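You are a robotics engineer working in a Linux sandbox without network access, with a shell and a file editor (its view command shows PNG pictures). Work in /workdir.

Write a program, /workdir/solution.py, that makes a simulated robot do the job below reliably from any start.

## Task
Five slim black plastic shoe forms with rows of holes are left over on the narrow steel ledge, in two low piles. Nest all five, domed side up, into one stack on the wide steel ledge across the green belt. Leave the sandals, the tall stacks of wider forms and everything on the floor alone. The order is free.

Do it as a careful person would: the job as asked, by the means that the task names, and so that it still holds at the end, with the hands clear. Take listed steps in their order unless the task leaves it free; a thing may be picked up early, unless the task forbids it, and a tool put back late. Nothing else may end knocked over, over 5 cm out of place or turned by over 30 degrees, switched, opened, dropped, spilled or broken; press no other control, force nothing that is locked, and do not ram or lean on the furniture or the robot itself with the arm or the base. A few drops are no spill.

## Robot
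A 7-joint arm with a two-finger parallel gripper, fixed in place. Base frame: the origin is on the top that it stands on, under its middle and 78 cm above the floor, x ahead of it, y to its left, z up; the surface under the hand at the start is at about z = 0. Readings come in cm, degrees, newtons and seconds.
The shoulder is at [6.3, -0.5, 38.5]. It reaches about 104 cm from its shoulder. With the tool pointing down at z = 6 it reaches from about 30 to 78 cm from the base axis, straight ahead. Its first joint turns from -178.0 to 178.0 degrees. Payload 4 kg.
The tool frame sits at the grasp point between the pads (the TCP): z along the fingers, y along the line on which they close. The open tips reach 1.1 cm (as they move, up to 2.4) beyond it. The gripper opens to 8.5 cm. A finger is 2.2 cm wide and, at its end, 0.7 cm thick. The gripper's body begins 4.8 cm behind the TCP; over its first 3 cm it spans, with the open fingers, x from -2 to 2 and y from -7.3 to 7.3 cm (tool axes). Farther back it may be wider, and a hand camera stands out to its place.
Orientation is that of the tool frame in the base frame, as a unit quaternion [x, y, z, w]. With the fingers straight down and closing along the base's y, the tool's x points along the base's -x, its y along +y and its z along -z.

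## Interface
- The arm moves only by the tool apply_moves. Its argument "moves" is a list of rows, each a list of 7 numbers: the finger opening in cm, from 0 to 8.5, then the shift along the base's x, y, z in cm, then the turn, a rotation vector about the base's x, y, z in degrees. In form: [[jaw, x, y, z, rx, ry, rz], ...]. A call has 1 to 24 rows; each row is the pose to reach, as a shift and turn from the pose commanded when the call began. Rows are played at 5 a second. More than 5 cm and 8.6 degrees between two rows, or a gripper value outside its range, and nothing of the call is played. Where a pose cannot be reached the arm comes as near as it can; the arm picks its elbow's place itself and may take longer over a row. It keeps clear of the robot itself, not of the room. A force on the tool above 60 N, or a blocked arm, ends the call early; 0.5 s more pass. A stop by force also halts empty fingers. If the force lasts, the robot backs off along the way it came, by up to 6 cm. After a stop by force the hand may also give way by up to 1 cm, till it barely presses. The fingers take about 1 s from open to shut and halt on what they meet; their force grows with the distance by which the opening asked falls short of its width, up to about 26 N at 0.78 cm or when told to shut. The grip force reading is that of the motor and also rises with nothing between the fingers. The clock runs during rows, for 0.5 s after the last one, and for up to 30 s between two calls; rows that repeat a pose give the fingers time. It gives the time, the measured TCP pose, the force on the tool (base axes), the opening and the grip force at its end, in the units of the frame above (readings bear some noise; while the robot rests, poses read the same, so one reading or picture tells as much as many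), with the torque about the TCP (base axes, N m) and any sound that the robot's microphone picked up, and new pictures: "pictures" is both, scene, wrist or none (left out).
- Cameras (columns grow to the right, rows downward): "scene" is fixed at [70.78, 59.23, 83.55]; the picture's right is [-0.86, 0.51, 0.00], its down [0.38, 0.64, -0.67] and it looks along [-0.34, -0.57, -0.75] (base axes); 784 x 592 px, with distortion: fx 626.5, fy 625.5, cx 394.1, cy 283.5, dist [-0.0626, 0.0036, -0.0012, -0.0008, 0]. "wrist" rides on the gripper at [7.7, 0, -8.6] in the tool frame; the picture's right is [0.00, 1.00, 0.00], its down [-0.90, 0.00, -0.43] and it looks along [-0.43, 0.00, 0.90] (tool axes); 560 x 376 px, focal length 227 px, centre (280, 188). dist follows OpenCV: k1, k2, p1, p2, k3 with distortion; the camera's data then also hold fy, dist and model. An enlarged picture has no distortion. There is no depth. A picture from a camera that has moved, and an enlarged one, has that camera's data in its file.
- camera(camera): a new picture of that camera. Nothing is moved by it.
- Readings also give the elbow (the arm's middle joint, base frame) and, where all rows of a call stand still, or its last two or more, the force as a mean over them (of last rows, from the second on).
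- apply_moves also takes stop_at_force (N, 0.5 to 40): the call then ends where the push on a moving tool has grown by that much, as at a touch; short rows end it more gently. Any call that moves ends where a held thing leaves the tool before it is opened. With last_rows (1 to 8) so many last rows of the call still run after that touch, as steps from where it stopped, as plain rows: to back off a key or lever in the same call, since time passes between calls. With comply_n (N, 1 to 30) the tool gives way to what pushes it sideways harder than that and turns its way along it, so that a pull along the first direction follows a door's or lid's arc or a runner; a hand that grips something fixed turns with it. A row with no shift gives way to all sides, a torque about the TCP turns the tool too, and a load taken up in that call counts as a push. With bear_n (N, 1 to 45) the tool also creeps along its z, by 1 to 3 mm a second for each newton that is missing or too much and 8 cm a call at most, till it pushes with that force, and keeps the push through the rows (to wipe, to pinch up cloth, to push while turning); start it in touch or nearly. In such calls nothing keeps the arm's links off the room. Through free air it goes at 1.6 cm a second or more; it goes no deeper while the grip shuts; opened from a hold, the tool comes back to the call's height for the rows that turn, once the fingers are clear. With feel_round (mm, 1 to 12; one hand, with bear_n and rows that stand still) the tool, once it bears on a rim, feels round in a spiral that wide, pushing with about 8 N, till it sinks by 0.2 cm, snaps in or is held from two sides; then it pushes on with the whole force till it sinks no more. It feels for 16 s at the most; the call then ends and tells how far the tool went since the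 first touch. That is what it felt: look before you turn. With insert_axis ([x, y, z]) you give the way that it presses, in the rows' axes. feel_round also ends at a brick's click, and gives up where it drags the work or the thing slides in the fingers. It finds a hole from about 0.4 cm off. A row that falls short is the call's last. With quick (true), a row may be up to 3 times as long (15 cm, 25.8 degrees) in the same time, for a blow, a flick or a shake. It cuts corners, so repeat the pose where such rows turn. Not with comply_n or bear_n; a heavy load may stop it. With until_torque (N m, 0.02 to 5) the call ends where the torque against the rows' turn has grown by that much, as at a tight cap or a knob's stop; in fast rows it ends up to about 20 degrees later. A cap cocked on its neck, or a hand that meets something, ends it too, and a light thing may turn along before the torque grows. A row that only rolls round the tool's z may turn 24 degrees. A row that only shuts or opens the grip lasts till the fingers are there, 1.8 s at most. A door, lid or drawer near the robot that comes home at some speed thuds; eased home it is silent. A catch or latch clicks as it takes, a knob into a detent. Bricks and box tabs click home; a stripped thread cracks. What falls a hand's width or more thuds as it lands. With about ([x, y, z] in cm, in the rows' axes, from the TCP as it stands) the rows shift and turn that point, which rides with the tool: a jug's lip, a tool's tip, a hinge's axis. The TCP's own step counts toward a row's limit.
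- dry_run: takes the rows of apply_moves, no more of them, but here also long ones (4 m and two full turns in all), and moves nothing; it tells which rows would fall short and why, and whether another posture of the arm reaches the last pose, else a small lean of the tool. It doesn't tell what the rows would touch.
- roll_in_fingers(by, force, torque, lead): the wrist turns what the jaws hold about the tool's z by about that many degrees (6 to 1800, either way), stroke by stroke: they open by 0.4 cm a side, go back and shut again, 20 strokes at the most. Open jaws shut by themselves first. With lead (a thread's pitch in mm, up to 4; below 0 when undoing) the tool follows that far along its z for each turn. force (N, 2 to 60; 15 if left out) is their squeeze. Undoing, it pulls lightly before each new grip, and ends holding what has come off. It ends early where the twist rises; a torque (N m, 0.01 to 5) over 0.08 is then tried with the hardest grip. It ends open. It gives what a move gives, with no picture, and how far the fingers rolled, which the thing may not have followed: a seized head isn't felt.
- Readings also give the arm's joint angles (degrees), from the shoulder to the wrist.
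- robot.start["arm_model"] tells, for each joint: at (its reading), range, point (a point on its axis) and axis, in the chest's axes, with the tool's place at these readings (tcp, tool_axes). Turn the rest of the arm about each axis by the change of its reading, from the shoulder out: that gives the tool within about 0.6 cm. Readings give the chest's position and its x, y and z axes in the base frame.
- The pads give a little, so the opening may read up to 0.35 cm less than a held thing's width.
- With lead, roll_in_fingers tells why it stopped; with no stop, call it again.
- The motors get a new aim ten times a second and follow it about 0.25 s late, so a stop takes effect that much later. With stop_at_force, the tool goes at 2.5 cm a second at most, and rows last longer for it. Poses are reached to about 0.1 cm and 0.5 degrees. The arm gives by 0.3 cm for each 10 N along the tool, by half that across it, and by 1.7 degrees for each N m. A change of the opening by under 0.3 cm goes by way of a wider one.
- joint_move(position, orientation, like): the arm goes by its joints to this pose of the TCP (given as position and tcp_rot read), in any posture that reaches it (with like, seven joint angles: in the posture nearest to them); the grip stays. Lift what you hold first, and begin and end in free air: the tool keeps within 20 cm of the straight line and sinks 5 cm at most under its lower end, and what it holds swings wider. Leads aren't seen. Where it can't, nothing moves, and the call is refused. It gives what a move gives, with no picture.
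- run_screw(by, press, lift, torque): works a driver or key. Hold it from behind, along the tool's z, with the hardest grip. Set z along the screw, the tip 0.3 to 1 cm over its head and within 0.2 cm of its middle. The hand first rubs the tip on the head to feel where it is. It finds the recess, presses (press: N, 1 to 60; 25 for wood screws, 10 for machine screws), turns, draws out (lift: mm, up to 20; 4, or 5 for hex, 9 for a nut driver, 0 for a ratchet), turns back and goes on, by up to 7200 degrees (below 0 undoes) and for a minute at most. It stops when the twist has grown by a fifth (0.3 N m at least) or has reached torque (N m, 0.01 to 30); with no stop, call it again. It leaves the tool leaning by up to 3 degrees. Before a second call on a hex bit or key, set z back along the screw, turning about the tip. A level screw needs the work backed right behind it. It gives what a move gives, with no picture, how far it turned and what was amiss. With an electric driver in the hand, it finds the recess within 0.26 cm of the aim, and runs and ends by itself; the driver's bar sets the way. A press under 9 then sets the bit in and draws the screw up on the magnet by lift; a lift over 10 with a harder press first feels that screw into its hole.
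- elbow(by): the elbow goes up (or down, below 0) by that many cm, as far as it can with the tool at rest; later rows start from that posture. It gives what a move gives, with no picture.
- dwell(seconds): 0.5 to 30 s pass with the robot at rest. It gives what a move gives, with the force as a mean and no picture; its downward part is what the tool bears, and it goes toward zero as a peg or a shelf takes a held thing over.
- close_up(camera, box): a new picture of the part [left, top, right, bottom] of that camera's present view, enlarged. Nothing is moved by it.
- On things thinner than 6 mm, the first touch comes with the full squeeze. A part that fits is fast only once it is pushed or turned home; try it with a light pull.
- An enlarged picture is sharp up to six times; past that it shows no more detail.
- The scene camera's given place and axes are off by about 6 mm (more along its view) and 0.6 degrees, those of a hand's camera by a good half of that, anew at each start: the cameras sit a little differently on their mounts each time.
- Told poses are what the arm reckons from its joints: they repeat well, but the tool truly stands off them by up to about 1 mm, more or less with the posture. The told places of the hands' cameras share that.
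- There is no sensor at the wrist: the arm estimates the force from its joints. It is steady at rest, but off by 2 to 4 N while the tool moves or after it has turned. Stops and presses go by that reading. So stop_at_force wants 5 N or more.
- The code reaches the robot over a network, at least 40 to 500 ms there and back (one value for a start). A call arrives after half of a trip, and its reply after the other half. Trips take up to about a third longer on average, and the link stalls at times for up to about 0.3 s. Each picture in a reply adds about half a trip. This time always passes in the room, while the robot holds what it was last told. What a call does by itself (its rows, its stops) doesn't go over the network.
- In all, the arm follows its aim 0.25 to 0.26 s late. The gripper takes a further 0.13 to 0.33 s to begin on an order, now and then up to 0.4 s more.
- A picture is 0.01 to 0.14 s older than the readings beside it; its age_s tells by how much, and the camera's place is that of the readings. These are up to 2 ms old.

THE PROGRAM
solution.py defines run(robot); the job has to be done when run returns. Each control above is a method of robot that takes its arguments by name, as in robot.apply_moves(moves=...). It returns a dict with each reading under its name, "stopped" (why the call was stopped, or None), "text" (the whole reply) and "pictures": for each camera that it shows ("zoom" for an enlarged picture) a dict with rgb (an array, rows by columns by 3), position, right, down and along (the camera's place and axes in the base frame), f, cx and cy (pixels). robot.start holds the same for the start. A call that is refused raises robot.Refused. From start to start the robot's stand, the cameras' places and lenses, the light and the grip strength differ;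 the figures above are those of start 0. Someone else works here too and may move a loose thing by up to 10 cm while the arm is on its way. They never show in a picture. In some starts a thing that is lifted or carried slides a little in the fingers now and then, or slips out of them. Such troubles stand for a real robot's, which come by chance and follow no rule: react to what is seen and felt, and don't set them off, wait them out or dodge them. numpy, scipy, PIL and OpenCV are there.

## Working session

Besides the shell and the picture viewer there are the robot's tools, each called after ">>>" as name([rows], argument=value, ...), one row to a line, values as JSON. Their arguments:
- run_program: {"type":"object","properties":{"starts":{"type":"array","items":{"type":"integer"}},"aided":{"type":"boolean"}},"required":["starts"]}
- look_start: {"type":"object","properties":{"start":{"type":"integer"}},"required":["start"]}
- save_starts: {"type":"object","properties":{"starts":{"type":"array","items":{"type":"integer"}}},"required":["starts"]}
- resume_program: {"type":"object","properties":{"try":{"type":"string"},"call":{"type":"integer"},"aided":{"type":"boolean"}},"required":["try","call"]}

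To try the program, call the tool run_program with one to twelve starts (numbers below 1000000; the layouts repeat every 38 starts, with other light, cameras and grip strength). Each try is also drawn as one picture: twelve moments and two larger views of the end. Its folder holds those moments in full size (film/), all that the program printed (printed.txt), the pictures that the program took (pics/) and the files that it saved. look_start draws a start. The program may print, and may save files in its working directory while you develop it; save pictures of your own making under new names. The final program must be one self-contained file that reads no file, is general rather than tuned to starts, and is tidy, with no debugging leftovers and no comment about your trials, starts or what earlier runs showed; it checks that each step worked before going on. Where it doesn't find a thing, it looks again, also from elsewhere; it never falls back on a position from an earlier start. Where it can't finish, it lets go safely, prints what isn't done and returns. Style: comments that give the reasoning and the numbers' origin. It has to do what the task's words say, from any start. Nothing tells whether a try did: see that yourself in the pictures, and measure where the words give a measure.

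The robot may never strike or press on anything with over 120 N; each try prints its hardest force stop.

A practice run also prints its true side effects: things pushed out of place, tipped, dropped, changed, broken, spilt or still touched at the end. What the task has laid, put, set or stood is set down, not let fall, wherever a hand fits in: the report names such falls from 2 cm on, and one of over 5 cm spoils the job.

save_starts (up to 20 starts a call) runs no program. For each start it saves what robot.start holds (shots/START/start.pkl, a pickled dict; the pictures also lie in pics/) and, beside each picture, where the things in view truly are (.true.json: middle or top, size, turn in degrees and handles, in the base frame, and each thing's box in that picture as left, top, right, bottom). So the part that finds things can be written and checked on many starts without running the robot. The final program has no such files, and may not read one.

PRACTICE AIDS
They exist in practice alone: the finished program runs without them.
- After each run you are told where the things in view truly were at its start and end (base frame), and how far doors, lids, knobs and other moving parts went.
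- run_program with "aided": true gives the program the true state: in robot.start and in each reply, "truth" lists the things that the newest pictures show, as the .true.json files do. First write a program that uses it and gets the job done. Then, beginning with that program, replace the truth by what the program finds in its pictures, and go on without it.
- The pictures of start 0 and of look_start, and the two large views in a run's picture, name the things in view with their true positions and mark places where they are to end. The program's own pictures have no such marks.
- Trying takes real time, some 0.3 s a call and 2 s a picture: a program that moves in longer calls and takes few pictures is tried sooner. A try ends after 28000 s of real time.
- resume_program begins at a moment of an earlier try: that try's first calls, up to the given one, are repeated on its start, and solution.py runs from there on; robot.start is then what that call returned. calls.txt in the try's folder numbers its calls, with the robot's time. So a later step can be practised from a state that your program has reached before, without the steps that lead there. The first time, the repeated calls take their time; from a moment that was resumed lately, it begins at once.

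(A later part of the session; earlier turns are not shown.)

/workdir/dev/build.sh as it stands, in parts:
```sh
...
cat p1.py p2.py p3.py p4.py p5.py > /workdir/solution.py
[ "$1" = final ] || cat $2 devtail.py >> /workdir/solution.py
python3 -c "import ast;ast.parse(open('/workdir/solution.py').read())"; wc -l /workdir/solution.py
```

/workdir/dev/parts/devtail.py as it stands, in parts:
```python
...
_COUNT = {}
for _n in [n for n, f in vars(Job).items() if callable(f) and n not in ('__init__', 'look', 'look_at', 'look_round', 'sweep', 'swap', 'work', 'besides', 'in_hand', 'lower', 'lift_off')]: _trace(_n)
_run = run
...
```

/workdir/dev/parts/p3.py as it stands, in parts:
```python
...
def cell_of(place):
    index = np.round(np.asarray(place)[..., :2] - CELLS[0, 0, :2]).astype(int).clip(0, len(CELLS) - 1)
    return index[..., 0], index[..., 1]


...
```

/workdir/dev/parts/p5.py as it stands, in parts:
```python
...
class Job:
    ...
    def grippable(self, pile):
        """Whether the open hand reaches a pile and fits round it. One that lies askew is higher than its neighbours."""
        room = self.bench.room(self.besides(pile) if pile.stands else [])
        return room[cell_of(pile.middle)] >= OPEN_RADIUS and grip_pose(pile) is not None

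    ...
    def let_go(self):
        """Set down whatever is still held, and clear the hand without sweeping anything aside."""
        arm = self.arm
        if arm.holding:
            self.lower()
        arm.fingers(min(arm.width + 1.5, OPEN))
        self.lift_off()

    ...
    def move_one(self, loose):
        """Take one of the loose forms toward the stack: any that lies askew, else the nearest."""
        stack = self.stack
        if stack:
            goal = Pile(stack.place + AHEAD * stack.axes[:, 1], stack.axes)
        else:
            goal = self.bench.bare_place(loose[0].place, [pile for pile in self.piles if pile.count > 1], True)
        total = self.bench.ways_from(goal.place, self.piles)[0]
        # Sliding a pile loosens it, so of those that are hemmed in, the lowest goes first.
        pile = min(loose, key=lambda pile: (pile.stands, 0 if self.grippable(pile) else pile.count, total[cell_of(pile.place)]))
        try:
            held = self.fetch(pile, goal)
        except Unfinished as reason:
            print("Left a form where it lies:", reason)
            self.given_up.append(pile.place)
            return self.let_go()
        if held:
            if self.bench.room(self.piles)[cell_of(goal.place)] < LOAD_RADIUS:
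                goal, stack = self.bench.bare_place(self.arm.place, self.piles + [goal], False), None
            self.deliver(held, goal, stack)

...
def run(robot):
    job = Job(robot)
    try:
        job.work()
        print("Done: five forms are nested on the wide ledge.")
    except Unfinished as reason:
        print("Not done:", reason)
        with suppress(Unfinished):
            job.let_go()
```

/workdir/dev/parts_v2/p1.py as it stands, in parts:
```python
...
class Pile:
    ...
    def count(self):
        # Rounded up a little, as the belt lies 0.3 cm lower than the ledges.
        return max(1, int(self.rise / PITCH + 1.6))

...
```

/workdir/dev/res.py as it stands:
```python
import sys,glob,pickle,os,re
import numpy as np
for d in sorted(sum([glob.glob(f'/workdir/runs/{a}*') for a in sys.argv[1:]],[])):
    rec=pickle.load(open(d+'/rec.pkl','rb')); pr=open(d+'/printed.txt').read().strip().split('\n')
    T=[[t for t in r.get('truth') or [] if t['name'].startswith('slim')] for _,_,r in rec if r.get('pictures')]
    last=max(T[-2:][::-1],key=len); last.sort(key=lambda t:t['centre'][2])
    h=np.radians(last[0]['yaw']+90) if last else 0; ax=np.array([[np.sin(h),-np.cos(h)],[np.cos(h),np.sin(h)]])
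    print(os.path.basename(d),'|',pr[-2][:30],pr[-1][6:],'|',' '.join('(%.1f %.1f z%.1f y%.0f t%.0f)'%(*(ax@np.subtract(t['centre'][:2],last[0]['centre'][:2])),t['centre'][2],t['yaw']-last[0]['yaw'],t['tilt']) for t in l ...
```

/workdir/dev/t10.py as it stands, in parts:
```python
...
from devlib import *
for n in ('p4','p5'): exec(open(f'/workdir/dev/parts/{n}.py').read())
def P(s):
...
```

```bash
cd /workdir; python3 - <<'EOF'
def sub(path,old,new):
    s=open(path).read(); assert s.count(old)==1,(path,old,s.count(old)); open(path,'w').write(s.replace(old,new))
P='dev/parts/'
sub(P+'p5.py','''        # Sliding a pile loosens it, so of those that are hemmed in, the lowest goes first.
        pile = min(loose, key=lambda pile: (pile.stands, 0 if self.grippable(pile) else pile.count, total[cell_of(pile.place)]))
''','''        # Sliding a pile out loosens it, so one that is hemmed in counts as 30 cm farther off for each form.
        pile = min(loose, key=lambda pile: (
            pile.stands, total[cell_of(pile.place)] + (0 if self.grippable(pile) else 30 * pile.count)))
''')
sub(P+'p5.py','''        with suppress(Unfinished):
            job.let_go()''','''    with suppress(Unfinished):
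        job.let_go()''')
s=open(P+'devtail.py').read()
s=s.replace("'in_hand', 'lower'","'in_hand', 'grippable', 'lower'")
open(P+'devtail.py','w').write(s)
EOF
dev/build.sh
```

```text
1204 /workdir/solution.py
```

>>> run_program(starts=[30,31,32,33,34,35,36,37,38,39], aided=true)

```text
start 30: the program ran to its end; ended at 645 s after 252 calls; force stops 0; side effects: form d top tipped; picture: runs/019_start30/film.png
truly, at the start (base frame, cm): slim shoe form middle [74.1, -1.7, 3.6], turned 33.0 degrees; wide steel ledge top [5.3, 8.8, 0.0], turned 45.0 degrees; slim shoe form middle [74.1, -1.7, 2.9], turned 33.0 degrees; slim shoe form middle [74.0, -1.7, 2.3], turned 33.0 degrees; slim shoe form middle [60.1, -18.5, 3.0], turned 92.0 degrees; slim shoe form middle [60.0, -18.5, 2.3], turned 92.0 degrees; sandal strap middle [54.7, 14.1, 5.7], turned to -0.0 degrees (shut 0.0, open 125.0); sandal strap middle [64.6, 22.4, 5.7], turned to -0.0 degrees (shut 0.0, open 125.0); sandal middle [56.3, 12.9, 3.5], turned 43.0 degrees; sandal middle [65.3, 20.5, 3.5], turned 28.0 degrees; sandal strap middle [42.0, -1.4, 5.7], turned to -0.0 degrees (shut 0.0, open 125.0); sandal middle [43.5, -2.6, 3.5], turned 43.0 degrees; sandal strap middle [35.3, -9.6, 5.7], turned to -0.0 degrees (shut 0.0, open 125.0)
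truly, at the end (base frame, cm): slim shoe form middle [43.7, 46.9, 2.3], turned 137.0 degrees; wide steel ledge top [5.3, 8.8, 0.0], turned 45.0 degrees; slim shoe form middle [43.6, 46.7, 2.9], turned 137.0 degrees; slim shoe form middle [43.6, 46.7, 3.5], turned 137.0 degrees; slim shoe form middle [59.3, -7.5, 1.3], turned -65.0 degrees; slim shoe form middle [43.6, 46.8, 4.1], turned 137.0 degrees; sandal strap middle [64.6, 22.4, 5.7], turned to -0.0 degrees (shut 0.0, open 125.0); sandal strap middle [54.7, 14.1, 5.7], turned to -0.0 degrees (shut 0.0, open 125.0); sandal middle [65.3, 20.5, 3.5], turned 28.0 degrees; sandal middle [56.3, 12.9, 3.5], turned 43.0 degrees; sandal strap middle [84.4, 44.1, 5.7], turned to -0.0 degrees (shut 0.0, open 125.0)
truly, parts that move: sandal strap turns from 0 (shut) to 125 (open) degrees: -0 at the start, -0 to -0 on the way, -0 at the end; sandal strap turns from 0 (shut) to 125 (open) degrees: -0 at the start, -0 to -0 on the way, -0 at the end; sandal strap turns from 0 (shut) to 125 (open) degrees: -0 at the start, -0 to -0 on the way, -0 at the end; sandal strap turns from 0 (shut) to 125 (open) degrees: -0 at the start, -0 to -0 on the way, -0 at the end; sandal strap turns from 0 (shut) to 125 (open) degrees: -0 at the start, -0 to -0 on the way, -0 at the end; sandal strap turns from 0 (shut) to 125 (open) degrees: -0 at the start, -0 to -0 on the way, -0 at the end; sandal strap turns from 0 (shut) to 125 (open) degrees: -0 at the start, -0 to -0 on the way, -0 at the end
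Left a form where it lies: a form lies on its side or back
Not done: 4 of 5 forms are nested on the wide ledge, and 0 can't be found
calls 252 {'sort_out': 8, 'pick': 8, 'let_go': 6, 'slide': 2} lost 4

start 31: the program ran to its end; ended at 1099 s after 417 calls; force stops 1, the hardest at 60 N; side effects: none; picture: runs/019_start31/film.png
truly, at the start (base frame, cm): slim shoe form middle [42.6, 40.6, 3.6], turned -147.0 degrees; slim shoe form middle [42.6, 40.6, 2.9], turned -147.0 degrees; slim shoe form middle [42.6, 40.5, 2.3], turned -147.0 degrees; slim shoe form middle [56.6, 57.4, 3.0], turned -88.0 degrees; slim shoe form middle [56.6, 57.4, 2.3], turned -88.0 degrees
truly, at the end (base frame, cm): slim shoe form middle [66.3, -9.8, 2.3], turned 81.0 degrees; slim shoe form middle [66.2, -9.8, 2.9], turned 81.0 degrees; slim shoe form middle [66.2, -9.8, 3.5], turned 81.0 degrees; slim shoe form middle [66.2, -9.8, 4.1], turned 81.0 degrees; slim shoe form middle [66.2, -9.8, 4.7], turned 81.0 degrees; sandal strap middle [52.3, 16.6, 5.7], turned to -0.0 degrees (shut 0.0, open 125.0); sandal middle [51.6, 18.5, 3.5], turned -154.0 degrees; sandal strap middle [32.3, -5.2, 5.7], turned to -0.0 degrees (shut 0.0, open 125.0); sandal strap middle [61.9, 24.8, 5.7], turned to -0.0 degrees (shut 0.0, open 125.0); sandal middle [30.6, -4.2, 3.5], turned -131.0 degrees; sandal middle [60.4, 26.0, 3.5], turned -137.0 degrees; emergency stop middle [44.8, -44.9, 10.0], slid to 0.0 (shut 0.0, open 0.8); direction switch middle [37.8, -41.8, 8.5], turned to 0.0 degrees (shut 0.0, open 90.0)
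truly, parts that move: sandal strap turns from 0 (shut) to 125 (open) degrees: -0 at the start, -0 to -0 on the way, -0 at the end; emergency stop slides from 0 (shut) to 8 (open) mm: 0 at the start, 0 to 0 on the way, 0 at the end; direction switch turns from 0 (shut) to 90 (open) degrees: 0 at the start, 0 to 0 on the way, 0 at the end; speed dial turns from 0 (shut) to 100 (open) degrees: 50 at the start, 50 to 50 on the way, 50 at the end; stop button slides from 0 (shut) to 5 (open) mm: -0 at the start, -0 to -0 on the way, -0 at the end; main switch turns from 0 (shut) to 90 (open) degrees: 90 at the start, 90 to 90 on the way, 90 at the end; sandal strap turns from 0 (shut) to 125 (open) degrees: -0 at the start, -0 to -0 on the way, -0 at the end; sandal strap turns from 0 (shut) to 125 (open) degrees: -0 at the start, -0 to -0 on the way, -0 at the end
Done: five forms are nested on the wide ledge.
calls 417 {'sort_out': 16, 'pick': 15, 'let_go': 11, 'slide': 2} lost 9

start 32: the program ran to its end; ended at 768 s after 268 calls; force stops 0; side effects: none; picture: runs/019_start32/film.png
truly, at the start (base frame, cm): slim shoe form middle [77.6, 1.8, 3.6], turned 33.0 degrees; wide steel ledge top [8.8, 12.4, 0.0], turned 45.0 degrees; slim shoe form middle [77.6, 1.9, 2.9], turned 33.0 degrees; slim shoe form middle [77.6, 1.9, 2.3], turned 33.0 degrees; slim shoe form middle [63.6, -14.9, 3.0], turned 92.0 degrees; slim shoe form middle [63.6, -14.9, 2.3], turned 92.0 degrees; sandal strap middle [58.3, 17.7, 5.7], turned to -0.0 degrees (shut 0.0, open 125.0); sandal strap middle [45.5, 2.1, 5.7], turned to -0.0 degrees (shut 0.0, open 125.0); sandal middle [59.8, 16.5, 3.5], turned 43.0 degrees; sandal middle [47.1, 0.9, 3.5], turned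 43.0 degrees; sandal strap middle [38.9, -6.1, 5.7], turned to -0.0 degrees (shut 0.0, open 125.0); sandal strap middle [68.2, 25.9, 5.7], turned to -0.0 degrees (shut 0.0, open 125.0)
truly, at the end (base frame, cm): slim shoe form middle [45.4, 47.0, 2.3], turned 139.0 degrees; wide steel ledge top [8.8, 12.4, 0.0], turned 45.0 degrees; slim shoe form middle [45.2, 46.7, 3.5], turned 139.0 degrees; slim shoe form middle [45.2, 46.7, 4.1], turned 139.0 degrees; slim shoe form middle [45.1, 46.6, 4.7], turned 139.0 degrees; sandal strap middle [68.2, 25.9, 5.7], turned to -0.0 degrees (shut 0.0, open 125.0); sandal strap middle [58.3, 17.7, 5.7], turned to -0.0 degrees (shut 0.0, open 125.0); sandal middle [68.9, 24.1, 3.5], turned 28.0 degrees; sandal middle [59.8, 16.5, 3.5], turned 43.0 degrees
truly, parts that move: sandal strap turns from 0 (shut) to 125 (open) degrees: -0 at the start, -0 to -0 on the way, -0 at the end; sandal strap turns from 0 (shut) to 125 (open) degrees: -0 at the start, -0 to -0 on the way, -0 at the end; sandal strap turns from 0 (shut) to 125 (open) degrees: -0 at the start, -0 to -0 on the way, -0 at the end; sandal strap turns from 0 (shut) to 125 (open) degrees: -0 at the start, -0 to -0 on the way, -0 at the end; sandal strap turns from 0 (shut) to 125 (open) degrees: -0 at the start, -0 to -0 on the way, -0 at the end; sandal strap turns from 0 (shut) to 125 (open) degrees: -0 at the start, -0 to -0 on the way, -0 at the end; sandal strap turns from 0 (shut) to 125 (open) degrees: -0 at the start, -0 to -0 on the way, -0 at the end
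Done: five forms are nested on the wide ledge.
calls 268 {'sort_out': 10, 'pick': 10, 'let_go': 6} lost 4

start 33: the program ran to its end; ended at 438 s after 182 calls; force stops 0; side effects: none; picture: runs/019_start33/film.png
truly, at the start (base frame, cm): slim shoe form middle [42.6, 40.6, 3.6], turned -147.0 degrees; slim shoe form middle [42.6, 40.6, 2.9], turned -147.0 degrees; slim shoe form middle [42.6, 40.5, 2.3], turned -147.0 degrees; slim shoe form middle [56.6, 57.4, 3.0], turned -88.0 degrees; slim shoe form middle [56.6, 57.4, 2.3], turned -88.0 degrees; sandal strap middle [52.1, 16.5, 5.7], turned to -0.0 degrees (shut 0.0, open 125.0); sandal strap middle [32.3, -5.2, 5.7], turned to -0.0 degrees (shut 0.0, open 125.0); sandal middle [51.3, 18.4, 3.5], turned -152.0 degrees; sandal middle [30.6, -4.2, 3.5], turned -131.0 degrees; sandal strap middle [61.9, 24.8, 5.7], turned to -0.0 degrees (shut 0.0, open 125.0); sandal middle [60.4, 26.0, 3.5], turned -137.0 degrees; sandal strap middle [23.2, -13.7, 5.7], turned to -0.0 degrees (shut 0.0, open 125.0); sandal middle [22.0, -12.1, 3.5], turned -138.0 degrees
truly, at the end (base frame, cm): slim shoe form middle [62.2, -23.4, 2.3], turned 66.0 degrees; slim shoe form middle [62.1, -23.3, 2.9], turned 66.0 degrees; slim shoe form middle [62.1, -23.3, 3.5], turned 66.0 degrees; slim shoe form middle [62.1, -23.3, 4.1], turned 66.0 degrees; slim shoe form middle [62.2, -23.3, 4.7], turned 66.0 degrees; emergency stop middle [44.8, -44.9, 10.0], slid to 0.0 (shut 0.0, open 0.8); direction switch middle [37.8, -41.8, 8.5], turned to 0.0 degrees (shut 0.0, open 90.0); sandal strap middle [32.3, -5.2, 5.7], turned to -0.0 degrees (shut 0.0, open 125.0); sandal middle [30.6, -4.2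, 3.5], turned -131.0 degrees; speed dial middle [31.4, -48.1, 8.5], turned to 50.0 degrees (shut 0.0, open 100.0); sandal strap middle [23.2, -13.7, 5.7], turned to -0.0 degrees (shut 0.0, open 125.0); stop button middle [35.5, -54.7, 8.1], slid to -0.0 (shut 0.0, open 0.5); sandal strap middle [52.1, 16.5, 5.7], turned to -0.0 degrees (shut 0.0, open 125.0); sandal middle [22.0, -12.1, 3.5], turned -138.0 degrees
truly, parts that move: sandal strap turns from 0 (shut) to 125 (open) degrees: -0 at the start, -0 to -0 on the way, -0 at the end; sandal strap turns from 0 (shut) to 125 (open) degrees: -0 at the start, -0 to -0 on the way, -0 at the end; sandal strap turns from 0 (shut) to 125 (open) degrees: -0 at the start, -0 to -0 on the way, -0 at the end; sandal strap turns from 0 (shut) to 125 (open) degrees: -0 at the start, -0 to -0 on the way, -0 at the end; emergency stop slides from 0 (shut) to 8 (open) mm: 0 at the start, 0 to 0 on the way, 0 at the end; direction switch turns from 0 (shut) to 90 (open) degrees: 0 at the start, 0 to 0 on the way, 0 at the end; speed dial turns from 0 (shut) to 100 (open) degrees: 50 at the start, 50 to 50 on the way, 50 at the end; stop button slides from 0 (shut) to 5 (open) mm: -0 at the start, -0 to -0 on the way, -0 at the end
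Done: five forms are nested on the wide ledge.
calls 182 {'sort_out': 3, 'pick': 6, 'let_go': 2} lost 0

start 34: the program ran to its end; ended at 411 s after 166 calls; force stops 0; side effects: none; picture: runs/019_start34/film.png
truly, at the start (base frame, cm): slim shoe form middle [77.6, 1.8, 3.6], turned 33.0 degrees; wide steel ledge top [8.8, 12.4, 0.0], turned 45.0 degrees; slim shoe form middle [77.6, 1.9, 2.9], turned 33.0 degrees; slim shoe form middle [77.6, 1.9, 2.3], turned 33.0 degrees; slim shoe form middle [63.6, -14.9, 3.0], turned 92.0 degrees; slim shoe form middle [63.6, -14.9, 2.3], turned 92.0 degrees; wide shoe form middle [50.6, -25.2, 14.0], turned 46.0 degrees; wide shoe form middle [50.7, -25.3, 13.4], turned 46.0 degrees; wide shoe form middle [50.7, -25.4, 12.8], turned 46.0 degrees; wide shoe form middle [50.8, -25.4, 12.2], turned 46.0 degrees; wide shoe form middle [50.8, -25.5, 11.6], turned 46.0 degrees; wide shoe form middle [50.9, -25.5, 11.0], turned 46.0 degrees; wide shoe form middle [51.0, -25.6, 10.5], turned 46.0 degrees; wide shoe form middle [51.0, -25.7, 9.9], turned 46.0 degrees; wide shoe form middle [51.1, -25.7, 9.3], turned 46.0 degrees; wide shoe form middle [51.2, -25.8, 8.7], turned 46.0 degrees
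truly, at the end (base frame, cm): slim shoe form middle [45.0, 46.6, 2.3], turned 140.0 degrees; wide steel ledge top [8.8, 12.4, 0.0], turned 45.0 degrees; slim shoe form middle [44.8, 46.4, 2.9], turned 140.0 degrees; slim shoe form middle [44.8, 46.4, 3.5], turned 140.0 degrees; slim shoe form middle [44.8, 46.4, 4.1], turned 140.0 degrees; slim shoe form middle [44.7, 46.3, 4.7], turned 140.0 degrees; sandal strap middle [68.2, 25.9, 5.7], turned to -0.0 degrees (shut 0.0, open 125.0); sandal strap middle [58.3, 17.7, 5.7], turned to -0.0 degrees (shut 0.0, open 125.0); sandal middle [68.9, 24.1, 3.5], turned 28.0 degrees; sandal middle [59.8, 16.4, 3.5], turned 43.0 degrees
truly, parts that move: sandal strap turns from 0 (shut) to 125 (open) degrees: -0 at the start, -0 to -0 on the way, -0 at the end; sandal strap turns from 0 (shut) to 125 (open) degrees: -0 at the start, -0 to -0 on the way, -0 at the end; sandal strap turns from 0 (shut) to 125 (open) degrees: -0 at the start, -0 to -0 on the way, -0 at the end; sandal strap turns from 0 (shut) to 125 (open) degrees: -0 at the start, -0 to -0 on the way, -0 at the end; sandal strap turns from 0 (shut) to 125 (open) degrees: -0 at the start, -0 to -0 on the way, -0 at the end; sandal strap turns from 0 (shut) to 125 (open) degrees: -0 at the start, -0 to -0 on the way, -0 at the end; sandal strap turns from 0 (shut) to 125 (open) degrees: -0 at the start, -0 to -0 on the way, -0 at the end
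Done: five forms are nested on the wide ledge.
calls 166 {'sort_out': 4, 'pick': 5, 'let_go': 1} lost 0

start 35: the program ran to its end; ended at 465 s after 189 calls; force stops 0; side effects: none; picture: runs/019_start35/film.png
truly, at the start (base frame, cm): slim shoe form middle [42.6, 40.6, 3.6], turned -147.0 degrees; wide steel ledge top [111.4, 30.1, 0.0], turned -135.0 degrees; slim shoe form middle [42.6, 40.6, 2.9], turned -147.0 degrees; slim shoe form middle [42.6, 40.5, 2.3], turned -147.0 degrees; slim shoe form middle [56.6, 57.3, 3.0], turned -88.0 degrees; slim shoe form middle [56.6, 57.3, 2.3], turned -88.0 degrees; sandal strap middle [32.3, -5.2, 5.7], turned to -0.0 degrees (shut 0.0, open 125.0); sandal strap middle [52.1, 16.5, 5.7], turned to -0.0 degrees (shut 0.0, open 125.0); sandal middle [30.6, -4.2, 3.5], turned -131.0 degrees; sandal middle [51.3, 18.4, 3.5], turned -152.0 degrees; sandal strap middle [23.1, -13.7, 5.7], turned to -0.0 degrees (shut 0.0, open 125.0); sandal strap middle [62.0, 24.8, 5.7], turned to -0.0 degrees (shut 0.0, open 125.0); sandal middle [22.0, -12.1, 3.5], turned -138.0 degrees; sandal middle [60.4, 26.0, 3.5], turned -137.0 degrees
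truly, at the end (base frame, cm): slim shoe form middle [67.3, -9.7, 2.3], turned 85.0 degrees; slim shoe form middle [66.9, -9.7, 2.9], turned 85.0 degrees; slim shoe form middle [66.9, -9.7, 3.5], turned 85.0 degrees; slim shoe form middle [66.9, -9.7, 4.1], turned 85.0 degrees; slim shoe form middle [66.8, -9.6, 4.6], turned 85.0 degrees; sandal strap middle [52.1, 16.5, 5.7], turned to -0.0 degrees (shut 0.0, open 125.0); sandal strap middle [62.0, 24.8, 5.7], turned to -0.0 degrees (shut 0.0, open 125.0); sandal middle [51.3, 18.4, 3.5], turned -152.0 degrees; sandal middle [60.4, 26.0, 3.5], turned -137.0 degrees; sandal strap middle [32.3, -5.2, 5.7], turned to -0.0 degrees (shut 0.0, open 125.0); sandal strap middle [74.7, 40.3, 5.7], turned to -0.0 degrees (shut 0.0, open 125.0)
truly, parts that move: sandal strap turns from 0 (shut) to 125 (open) degrees: -0 at the start, -0 to -0 on the way, -0 at the end; sandal strap turns from 0 (shut) to 125 (open) degrees: -0 at the start, -0 to -0 on the way, -0 at the end; sandal strap turns from 0 (shut) to 125 (open) degrees: -0 at the start, -0 to -0 on the way, -0 at the end; sandal strap turns from 0 (shut) to 125 (open) degrees: -0 at the start, -0 to -0 on the way, -0 at the end; emergency stop slides from 0 (shut) to 8 (open) mm: 0 at the start, 0 to 0 on the way, 0 at the end; direction switch turns from 0 (shut) to 90 (open) degrees: 0 at the start, 0 to 0 on the way, 0 at the end; speed dial turns from 0 (shut) to 100 (open) degrees: 50 at the start, 50 to 50 on the way, 50 at the end; stop button slides from 0 (shut) to 5 (open) mm: -0 at the start, -0 to -0 on the way, -0 at the end
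Done: five forms are nested on the wide ledge.
calls 189 {'sort_out': 5, 'pick': 6, 'let_go': 2} lost 0

start 36: the program ran to its end; ended at 385 s after 157 calls; force stops 0; side effects: none; picture: runs/019_start36/film.png
truly, at the start (base frame, cm): slim shoe form middle [77.6, 1.8, 3.6], turned 33.0 degrees; wide steel ledge top [8.8, 12.4, 0.0], turned 45.0 degrees; slim shoe form middle [77.6, 1.9, 2.9], turned 33.0 degrees; slim shoe form middle [77.6, 1.9, 2.3], turned 33.0 degrees; slim shoe form middle [63.6, -14.9, 3.0], turned 92.0 degrees; slim shoe form middle [63.6, -14.9, 2.3], turned 92.0 degrees; sandal strap middle [45.5, 2.1, 5.7], turned to -0.0 degrees (shut 0.0, open 125.0); wide shoe form middle [50.6, -25.2, 14.0], turned 46.0 degrees; wide shoe form middle [50.7, -25.3, 13.4], turned 46.0 degrees; sandal middle [47.1, 0.9, 3.5], turned 43.0 degrees; wide shoe form middle [50.7, -25.4, 12.8], turned 46.0 degrees; wide shoe form middle [50.8, -25.4, 12.2], turned 46.0 degrees; sandal strap middle [38.9, -6.1, 5.7], turned to -0.0 degrees (shut 0.0, open 125.0); wide shoe form middle [50.8, -25.5, 11.6], turned 46.0 degrees; wide shoe form middle [50.9, -25.5, 11.0], turned 46.0 degrees; wide shoe form middle [51.0, -25.6, 10.5], turned 46.0 degrees
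truly, at the end (base frame, cm): slim shoe form middle [43.6, 47.4, 2.3], turned 141.0 degrees; wide steel ledge top [8.8, 12.4, 0.0], turned 45.0 degrees; slim shoe form middle [43.5, 47.4, 2.9], turned 141.0 degrees; slim shoe form middle [43.5, 47.4, 3.5], turned 141.0 degrees; slim shoe form middle [43.6, 47.4, 4.1], turned 141.0 degrees; slim shoe form middle [43.6, 47.4, 4.7], turned 141.0 degrees; sandal strap middle [68.2, 25.9, 5.7], turned to -0.0 degrees (shut 0.0, open 125.0); sandal strap middle [58.3, 17.7, 5.7], turned to -0.0 degrees (shut 0.0, open 125.0); sandal middle [68.9, 24.1, 3.5], turned 28.0 degrees; sandal middle [59.8, 16.4, 3.5], turned 43.0 degrees
truly, parts that move: sandal strap turns from 0 (shut) to 125 (open) degrees: -0 at the start, -0 to -0 on the way, -0 at the end; sandal strap turns from 0 (shut) to 125 (open) degrees: -0 at the start, -0 to -0 on the way, -0 at the end; sandal strap turns from 0 (shut) to 125 (open) degrees: -0 at the start, -0 to -0 on the way, -0 at the end; sandal strap turns from 0 (shut) to 125 (open) degrees: -0 at the start, -0 to -0 on the way, -0 at the end; sandal strap turns from 0 (shut) to 125 (open) degrees: -0 at the start, -0 to -0 on the way, -0 at the end; sandal strap turns from 0 (shut) to 125 (open) degrees: -0 at the start, -0 to -0 on the way, -0 at the end; sandal strap turns from 0 (shut) to 125 (open) degrees: -0 at the start, -0 to -0 on the way, -0 at the end
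Done: five forms are nested on the wide ledge.
calls 157 {'sort_out': 2, 'pick': 5, 'let_go': 1} lost 0

start 37: the program ran to its end; ended at 393 s after 156 calls; force stops 0; side effects: none; picture: runs/019_start37/film.png
truly, at the start (base frame, cm): slim shoe form middle [77.6, 1.8, 3.6], turned 33.0 degrees; wide steel ledge top [8.8, 12.4, 0.0], turned 45.0 degrees; slim shoe form middle [77.6, 1.9, 2.9], turned 33.0 degrees; slim shoe form middle [77.6, 1.9, 2.3], turned 33.0 degrees; slim shoe form middle [63.6, -14.9, 3.0], turned 92.0 degrees; slim shoe form middle [63.6, -14.9, 2.3], turned 92.0 degrees; sandal strap middle [58.3, 17.7, 5.7], turned to -0.0 degrees (shut 0.0, open 125.0); sandal strap middle [45.5, 2.1, 5.7], turned to -0.0 degrees (shut 0.0, open 125.0); sandal middle [59.8, 16.5, 3.5], turned 43.0 degrees; sandal strap middle [68.2, 25.9, 5.7], turned to -0.0 degrees (shut 0.0, open 125.0); sandal middle [47.1, 0.9, 3.5], turned 43.0 degrees; sandal middle [68.9, 24.1, 3.5], turned 28.0 degrees; sandal strap middle [38.9, -6.1, 5.7], turned to -0.0 degrees (shut 0.0, open 125.0); sandal middle [39.5, -7.9, 3.5], turned 26.0 degrees; wide shoe form middle [50.6, -25.2, 14.0], turned 46.0 degrees; wide shoe form middle [50.7, -25.3, 13.4], turned 46.0 degrees
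truly, at the end (base frame, cm): slim shoe form middle [44.2, 47.1, 2.3], turned 142.0 degrees; wide steel ledge top [8.8, 12.4, 0.0], turned 45.0 degrees; slim shoe form middle [43.9, 46.8, 2.9], turned 142.0 degrees; slim shoe form middle [43.9, 46.8, 3.5], turned 142.0 degrees; slim shoe form middle [43.9, 46.8, 4.1], turned 142.0 degrees; slim shoe form middle [44.0, 46.8, 4.7], turned 142.0 degrees; sandal strap middle [68.2, 25.9, 5.7], turned to -0.0 degrees (shut 0.0, open 125.0); sandal strap middle [58.3, 17.7, 5.7], turned to -0.0 degrees (shut 0.0, open 125.0); sandal middle [68.9, 24.1, 3.5], turned 28.0 degrees; sandal middle [59.8, 16.5, 3.5], turned 43.0 degrees
truly, parts that move: sandal strap turns from 0 (shut) to 125 (open) degrees: -0 at the start, -0 to -0 on the way, -0 at the end; sandal strap turns from 0 (shut) to 125 (open) degrees: -0 at the start, -0 to -0 on the way, -0 at the end; sandal strap turns from 0 (shut) to 125 (open) degrees: -0 at the start, -0 to -0 on the way, -0 at the end; sandal strap turns from 0 (shut) to 125 (open) degrees: -0 at the start, -0 to -0 on the way, -0 at the end; sandal strap turns from 0 (shut) to 125 (open) degrees: -0 at the start, -0 to -0 on the way, -0 at the end; sandal strap turns from 0 (shut) to 125 (open) degrees: -0 at the start, -0 to -0 on the way, -0 at the end; sandal strap turns from 0 (shut) to 125 (open) degrees: -0 at the start, -0 to -0 on the way, -0 at the end
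Done: five forms are nested on the wide ledge.
calls 156 {'sort_out': 2, 'pick': 5, 'let_go': 1} lost 0

start 38: the program ran to its end; ended at 417 s after 156 calls; force stops 0; side effects: none; picture: runs/019_start38/film.png
truly, at the start (base frame, cm): slim shoe form middle [74.1, -1.7, 3.6], turned 33.0 degrees; slim shoe form middle [74.1, -1.7, 2.9], turned 33.0 degrees; slim shoe form middle [74.0, -1.7, 2.3], turned 33.0 degrees; slim shoe form middle [60.1, -18.5, 3.0], turned 92.0 degrees; slim shoe form middle [60.0, -18.5, 2.3], turned 92.0 degrees; sandal strap middle [54.7, 14.1, 5.7], turned to -0.0 degrees (shut 0.0, open 125.0); sandal strap middle [64.6, 22.4, 5.7], turned to -0.0 degrees (shut 0.0, open 125.0); sandal middle [56.3, 12.9, 3.5], turned 43.0 degrees; sandal middle [65.3, 20.5, 3.5], turned 28.0 degrees; sandal strap middle [42.0, -1.4, 5.7], turned to -0.0 degrees (shut 0.0, open 125.0); sandal middle [43.5, -2.6, 3.5], turned 43.0 degrees; sandal strap middle [35.3, -9.6, 5.7], turned to -0.0 degrees (shut 0.0, open 125.0)
truly, at the end (base frame, cm): slim shoe form middle [43.7, 47.1, 2.3], turned 140.0 degrees; slim shoe form middle [43.6, 47.0, 2.9], turned 140.0 degrees; slim shoe form middle [43.7, 47.0, 3.5], turned 140.0 degrees; slim shoe form middle [43.7, 47.0, 4.1], turned 140.0 degrees; slim shoe form middle [43.7, 47.0, 4.7], turned 140.0 degrees; sandal strap middle [64.6, 22.4, 5.7], turned to -0.0 degrees (shut 0.0, open 125.0); sandal strap middle [54.7, 14.1, 5.7], turned to -0.0 degrees (shut 0.0, open 125.0); sandal middle [65.3, 20.5, 3.5], turned 28.0 degrees; sandal middle [56.3, 12.9, 3.5], turned 43.0 degrees; sandal strap middle [84.4, 44.1, 5.7], turned to -0.0 degrees (shut 0.0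, open 125.0)
truly, parts that move: sandal strap turns from 0 (shut) to 125 (open) degrees: -0 at the start, -0 to -0 on the way, -0 at the end; sandal strap turns from 0 (shut) to 125 (open) degrees: -0 at the start, -0 to -0 on the way, -0 at the end; sandal strap turns from 0 (shut) to 125 (open) degrees: -0 at the start, -0 to -0 on the way, -0 at the end; sandal strap turns from 0 (shut) to 125 (open) degrees: -0 at the start, -0 to -0 on the way, -0 at the end; sandal strap turns from 0 (shut) to 125 (open) degrees: -0 at the start, -0 to -0 on the way, -0 at the end; sandal strap turns from 0 (shut) to 125 (open) degrees: -0 at the start, -0 to -0 on the way, -0 at the end; sandal strap turns from 0 (shut) to 125 (open) degrees: -0 at the start, -0 to -0 on the way, -0 at the end; direction switch turns from 0 (shut) to 90 (open) degrees: 0 at the start, 0 to 0 on the way, 0 at the end
Done: five forms are nested on the wide ledge.
calls 156 {'sort_out': 2, 'pick': 5, 'let_go': 1} lost 0

start 39: the program ran to its end; ended at 490 s after 200 calls; force stops 0; side effects: none; picture: runs/019_start39/film.png
truly, at the start (base frame, cm): slim shoe form middle [42.6, 40.6, 3.6], turned -147.0 degrees; wide steel ledge top [111.4, 30.1, 0.0], turned -135.0 degrees; slim shoe form middle [42.6, 40.6, 2.9], turned -147.0 degrees; slim shoe form middle [42.6, 40.5, 2.3], turned -147.0 degrees; slim shoe form middle [56.6, 57.4, 3.0], turned -88.0 degrees; slim shoe form middle [56.6, 57.4, 2.3], turned -88.0 degrees; sandal strap middle [52.1, 16.5, 5.7], turned to -0.0 degrees (shut 0.0, open 125.0); sandal strap middle [61.9, 24.8, 5.7], turned to -0.0 degrees (shut 0.0, open 125.0); sandal middle [51.3, 18.4, 3.5], turned -152.0 degrees;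 sandal middle [60.4, 26.0, 3.5], turned -137.0 degrees; sandal strap middle [32.3, -5.2, 5.7], turned to -0.0 degrees (shut 0.0, open 125.0); sandal strap middle [74.7, 40.3, 5.7], turned to -0.0 degrees (shut 0.0, open 125.0); sandal middle [30.6, -4.2, 3.5], turned -131.0 degrees
truly, at the end (base frame, cm): slim shoe form middle [66.3, -9.7, 2.3], turned 81.0 degrees; wide steel ledge top [111.4, 30.1, 0.0], turned -135.0 degrees; slim shoe form middle [66.3, -9.7, 2.9], turned 81.0 degrees; slim shoe form middle [66.3, -9.7, 3.5], turned 81.0 degrees; slim shoe form middle [66.3, -9.7, 4.1], turned 81.0 degrees; slim shoe form middle [66.3, -9.7, 4.7], turned 81.0 degrees; sandal strap middle [52.1, 16.5, 5.7], turned to -0.0 degrees (shut 0.0, open 125.0); sandal middle [51.3, 18.4, 3.5], turned -152.0 degrees; sandal strap middle [32.3, -5.2, 5.7], turned to -0.0 degrees (shut 0.0, open 125.0); sandal strap middle [61.9, 24.8, 5.7], turned to -0.0 degrees (shut 0.0, open 125.0); sandal middle [60.4, 26.0, 3.5], turned -137.0 degrees; sandal middle [30.6, -4.2, 3.5], turned -131.0 degrees; emergency stop middle [44.8, -44.9, 10.0], slid to 0.0 (shut 0.0, open 0.8); direction switch middle [37.8, -41.8, 8.5], turned to 0.0 degrees (shut 0.0, open 90.0)
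truly, parts that move: sandal strap turns from 0 (shut) to 125 (open) degrees: -0 at the start, -0 to -0 on the way, -0 at the end; sandal strap turns from 0 (shut) to 125 (open) degrees: -0 at the start, -0 to -0 on the way, -0 at the end; sandal strap turns from 0 (shut) to 125 (open) degrees: -0 at the start, -0 to -0 on the way, -0 at the end; sandal strap turns from 0 (shut) to 125 (open) degrees: -0 at the start, -0 to -0 on the way, -0 at the end; sandal strap turns from 0 (shut) to 125 (open) degrees: -0 at the start, -0 to -0 on the way, -0 at the end; emergency stop slides from 0 (shut) to 8 (open) mm: 0 at the start, 0 to 0 on the way, 0 at the end; direction switch turns from 0 (shut) to 90 (open) degrees: 0 at the start, 0 to 0 on the way, 0 at the end; speed dial turns from 0 (shut) to 100 (open) degrees: 50 at the start, 50 to 50 on the way, 50 at the end
Done: five forms are nested on the wide ledge.
calls 200 {'sort_out': 4, 'pick': 7, 'let_go': 3} lost 2
```

```bash
cd /workdir; python3 dev/res.py 019 | cut -c1-260
```

```text
019_start30 | Not done: 4 of 5 forms are nes 252 {'sort_out': 8, 'pick': 8, 'let_go': 6, 'slide': 2} lost 4 | (0.0 0.0 z1.3 y0 t168) (-55.9 8.9 z2.3 y202 t0) (-55.8 8.7 z2.9 y202 t0) (-55.8 8.7 z3.5 y202 t0) (-55.8 8.7 z4.1 y202 t0)
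019_start31 | Done: five forms are nested on 417 {'sort_out': 16, 'pick': 15, 'let_go': 11, 'slide': 2} lost 9 | (0.0 0.0 z2.3 y0 t0) (-0.0 0.1 z2.9 y0 t0) (-0.0 0.1 z3.5 y0 t0) (-0.0 0.1 z4.1 y0 t0) (-0.0 0.1 z4.7 y0 t0)
019_start32 | Done: five forms are nested on 268 {'sort_out': 10, 'pick': 10, 'let_go': 6} lost 4 | (0.0 0.0 z2.3 y0 t0) (0.0 0.4 z2.9 y0 t0) (-0.0 0.4 z3.5 y0 t0) (-0.0 0.4 z4.1 y0 t0) (-0.0 0.5 z4.7 y0 t0)
019_start33 | Done: five forms are nested on 182 {'sort_out': 3, 'pick': 6, 'let_go': 2} lost 0 | (0.0 0.0 z2.3 y0 t0) (0.1 0.1 z2.9 y0 t0) (0.1 0.1 z3.5 y0 t0) (0.1 0.1 z4.1 y0 t0) (0.1 0.0 z4.7 y0 t0)
019_start34 | Done: five forms are nested on 166 {'sort_out': 4, 'pick': 5, 'let_go': 1} lost 0 | (0.0 0.0 z2.3 y0 t0) (0.0 0.3 z2.9 y0 t0) (0.0 0.3 z3.5 y0 t0) (0.0 0.3 z4.1 y0 t0) (0.0 0.4 z4.7 y0 t0)
019_start35 | Done: five forms are nested on 189 {'sort_out': 5, 'pick': 6, 'let_go': 2} lost 0 | (0.0 0.0 z2.3 y0 t0) (-0.0 0.4 z2.9 y0 t0) (-0.0 0.4 z3.5 y0 t0) (-0.0 0.4 z4.1 y0 t0) (0.1 0.5 z4.6 y0 t0)
019_start36 | Done: five forms are nested on 157 {'sort_out': 2, 'pick': 5, 'let_go': 1} lost 0 | (0.0 0.0 z2.3 y0 t0) (0.1 0.1 z2.9 y0 t0) (0.1 0.1 z3.5 y0 t0) (0.0 0.0 z4.1 y0 t0) (0.0 0.0 z4.7 y0 t0)
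019_start37 | Done: five forms are nested on 156 {'sort_out': 2, 'pick': 5, 'let_go': 1} lost 0 | (0.0 0.0 z2.3 y0 t0) (0.1 0.4 z2.9 y0 t0) (0.1 0.4 z3.5 y0 t0) (0.1 0.4 z4.1 y0 t0) (-0.0 0.4 z4.7 y0 t0)
019_start38 | Done: five forms are nested on 156 {'sort_out': 2, 'pick': 5, 'let_go': 1} lost 0 | (0.0 0.0 z2.3 y0 t0) (0.0 0.1 z2.9 y0 t0) (-0.1 0.1 z3.5 y0 t0) (-0.1 0.1 z4.1 y0 t0) (-0.1 0.1 z4.7 y0 t0)
019_start39 | Done: five forms are nested on 200 {'sort_out': 4, 'pick': 7, 'let_go': 3} lost 2 | (0.0 0.0 z2.3 y0 t0) (0.0 0.0 z2.9 y0 t0) (0.0 0.0 z3.5 y0 t0) (0.0 0.0 z4.1 y0 t0) (0.0 0.0 z4.7 y0 t0)
```

```bash
cd /workdir; ls runs | tail -15; wc -l dev/parts/*; cat dev/lg.py; cat dev/build.sh
```

```text
018_start25
018_start26
018_start27
018_start28
018_start29
019_start30
019_start31
019_start32
019_start33
019_start34
019_start35
019_start36
019_start37
019_start38
019_start39
   42 dev/parts/devtail.py
   42 dev/parts/m0.py
  123 dev/parts/p1.py
  244 dev/parts/p2.py
  240 dev/parts/p3.py
  125 dev/parts/p4.py
  430 dev/parts/p5.py
   19 dev/parts/x1.py
 1265 total
import sys,re
run=sys.argv[1]; a=int(sys.argv[2]) if len(sys.argv)>2 else 0; b=int(sys.argv[3]) if len(sys.argv)>3 else 9999
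full=len(sys.argv)>4
n=0; last=None
for l in open(f'/workdir/runs/{run}/log.txt'):
    l=l.rstrip(); m=re.match(r'\s+#(\d+)',l)
    if m: n=int(m.group(1))
    if not a<=n<=b: continue
    if m:
        l=re.sub(r' el\[[^\]]*\]| f\[[^\]]*\]','',l.strip()); l=re.sub(r'stopped in row (\d+): the force on.*?(aske?d? |ask )',r'TOUCH\1 ',l)
        t=re.findall(r'\([^()]* t-?\d+\)',l); l=re.sub(r'\s*\([^()]* t-?\d+\)','',l)
        new=[x for x in t if x not in (last or [])]
        if t: last=t
        if full or new or 'left the' in l or 'blocked' in l: print(' ',l[:130],' '.join(new))
    elif full or re.match(r'< (sort_out|pick|calibrate|touch|search_bench)',l) or 'None |' in l and 'close_look' in l or 'False' in l or not l[:1] in '<>':
        print(l[:230] if not full else l.split('|')[0][:150] if not l.startswith('< sort') else l[:230])
#!/bin/bash
cd /workdir/dev/parts
cat p1.py p2.py p3.py p4.py p5.py > /workdir/solution.py
[ "$1" = final ] || cat $2 devtail.py >> /workdir/solution.py
python3 -c "import ast;ast.parse(open('/workdir/solution.py').read())"; wc -l /workdir/solution.py
```

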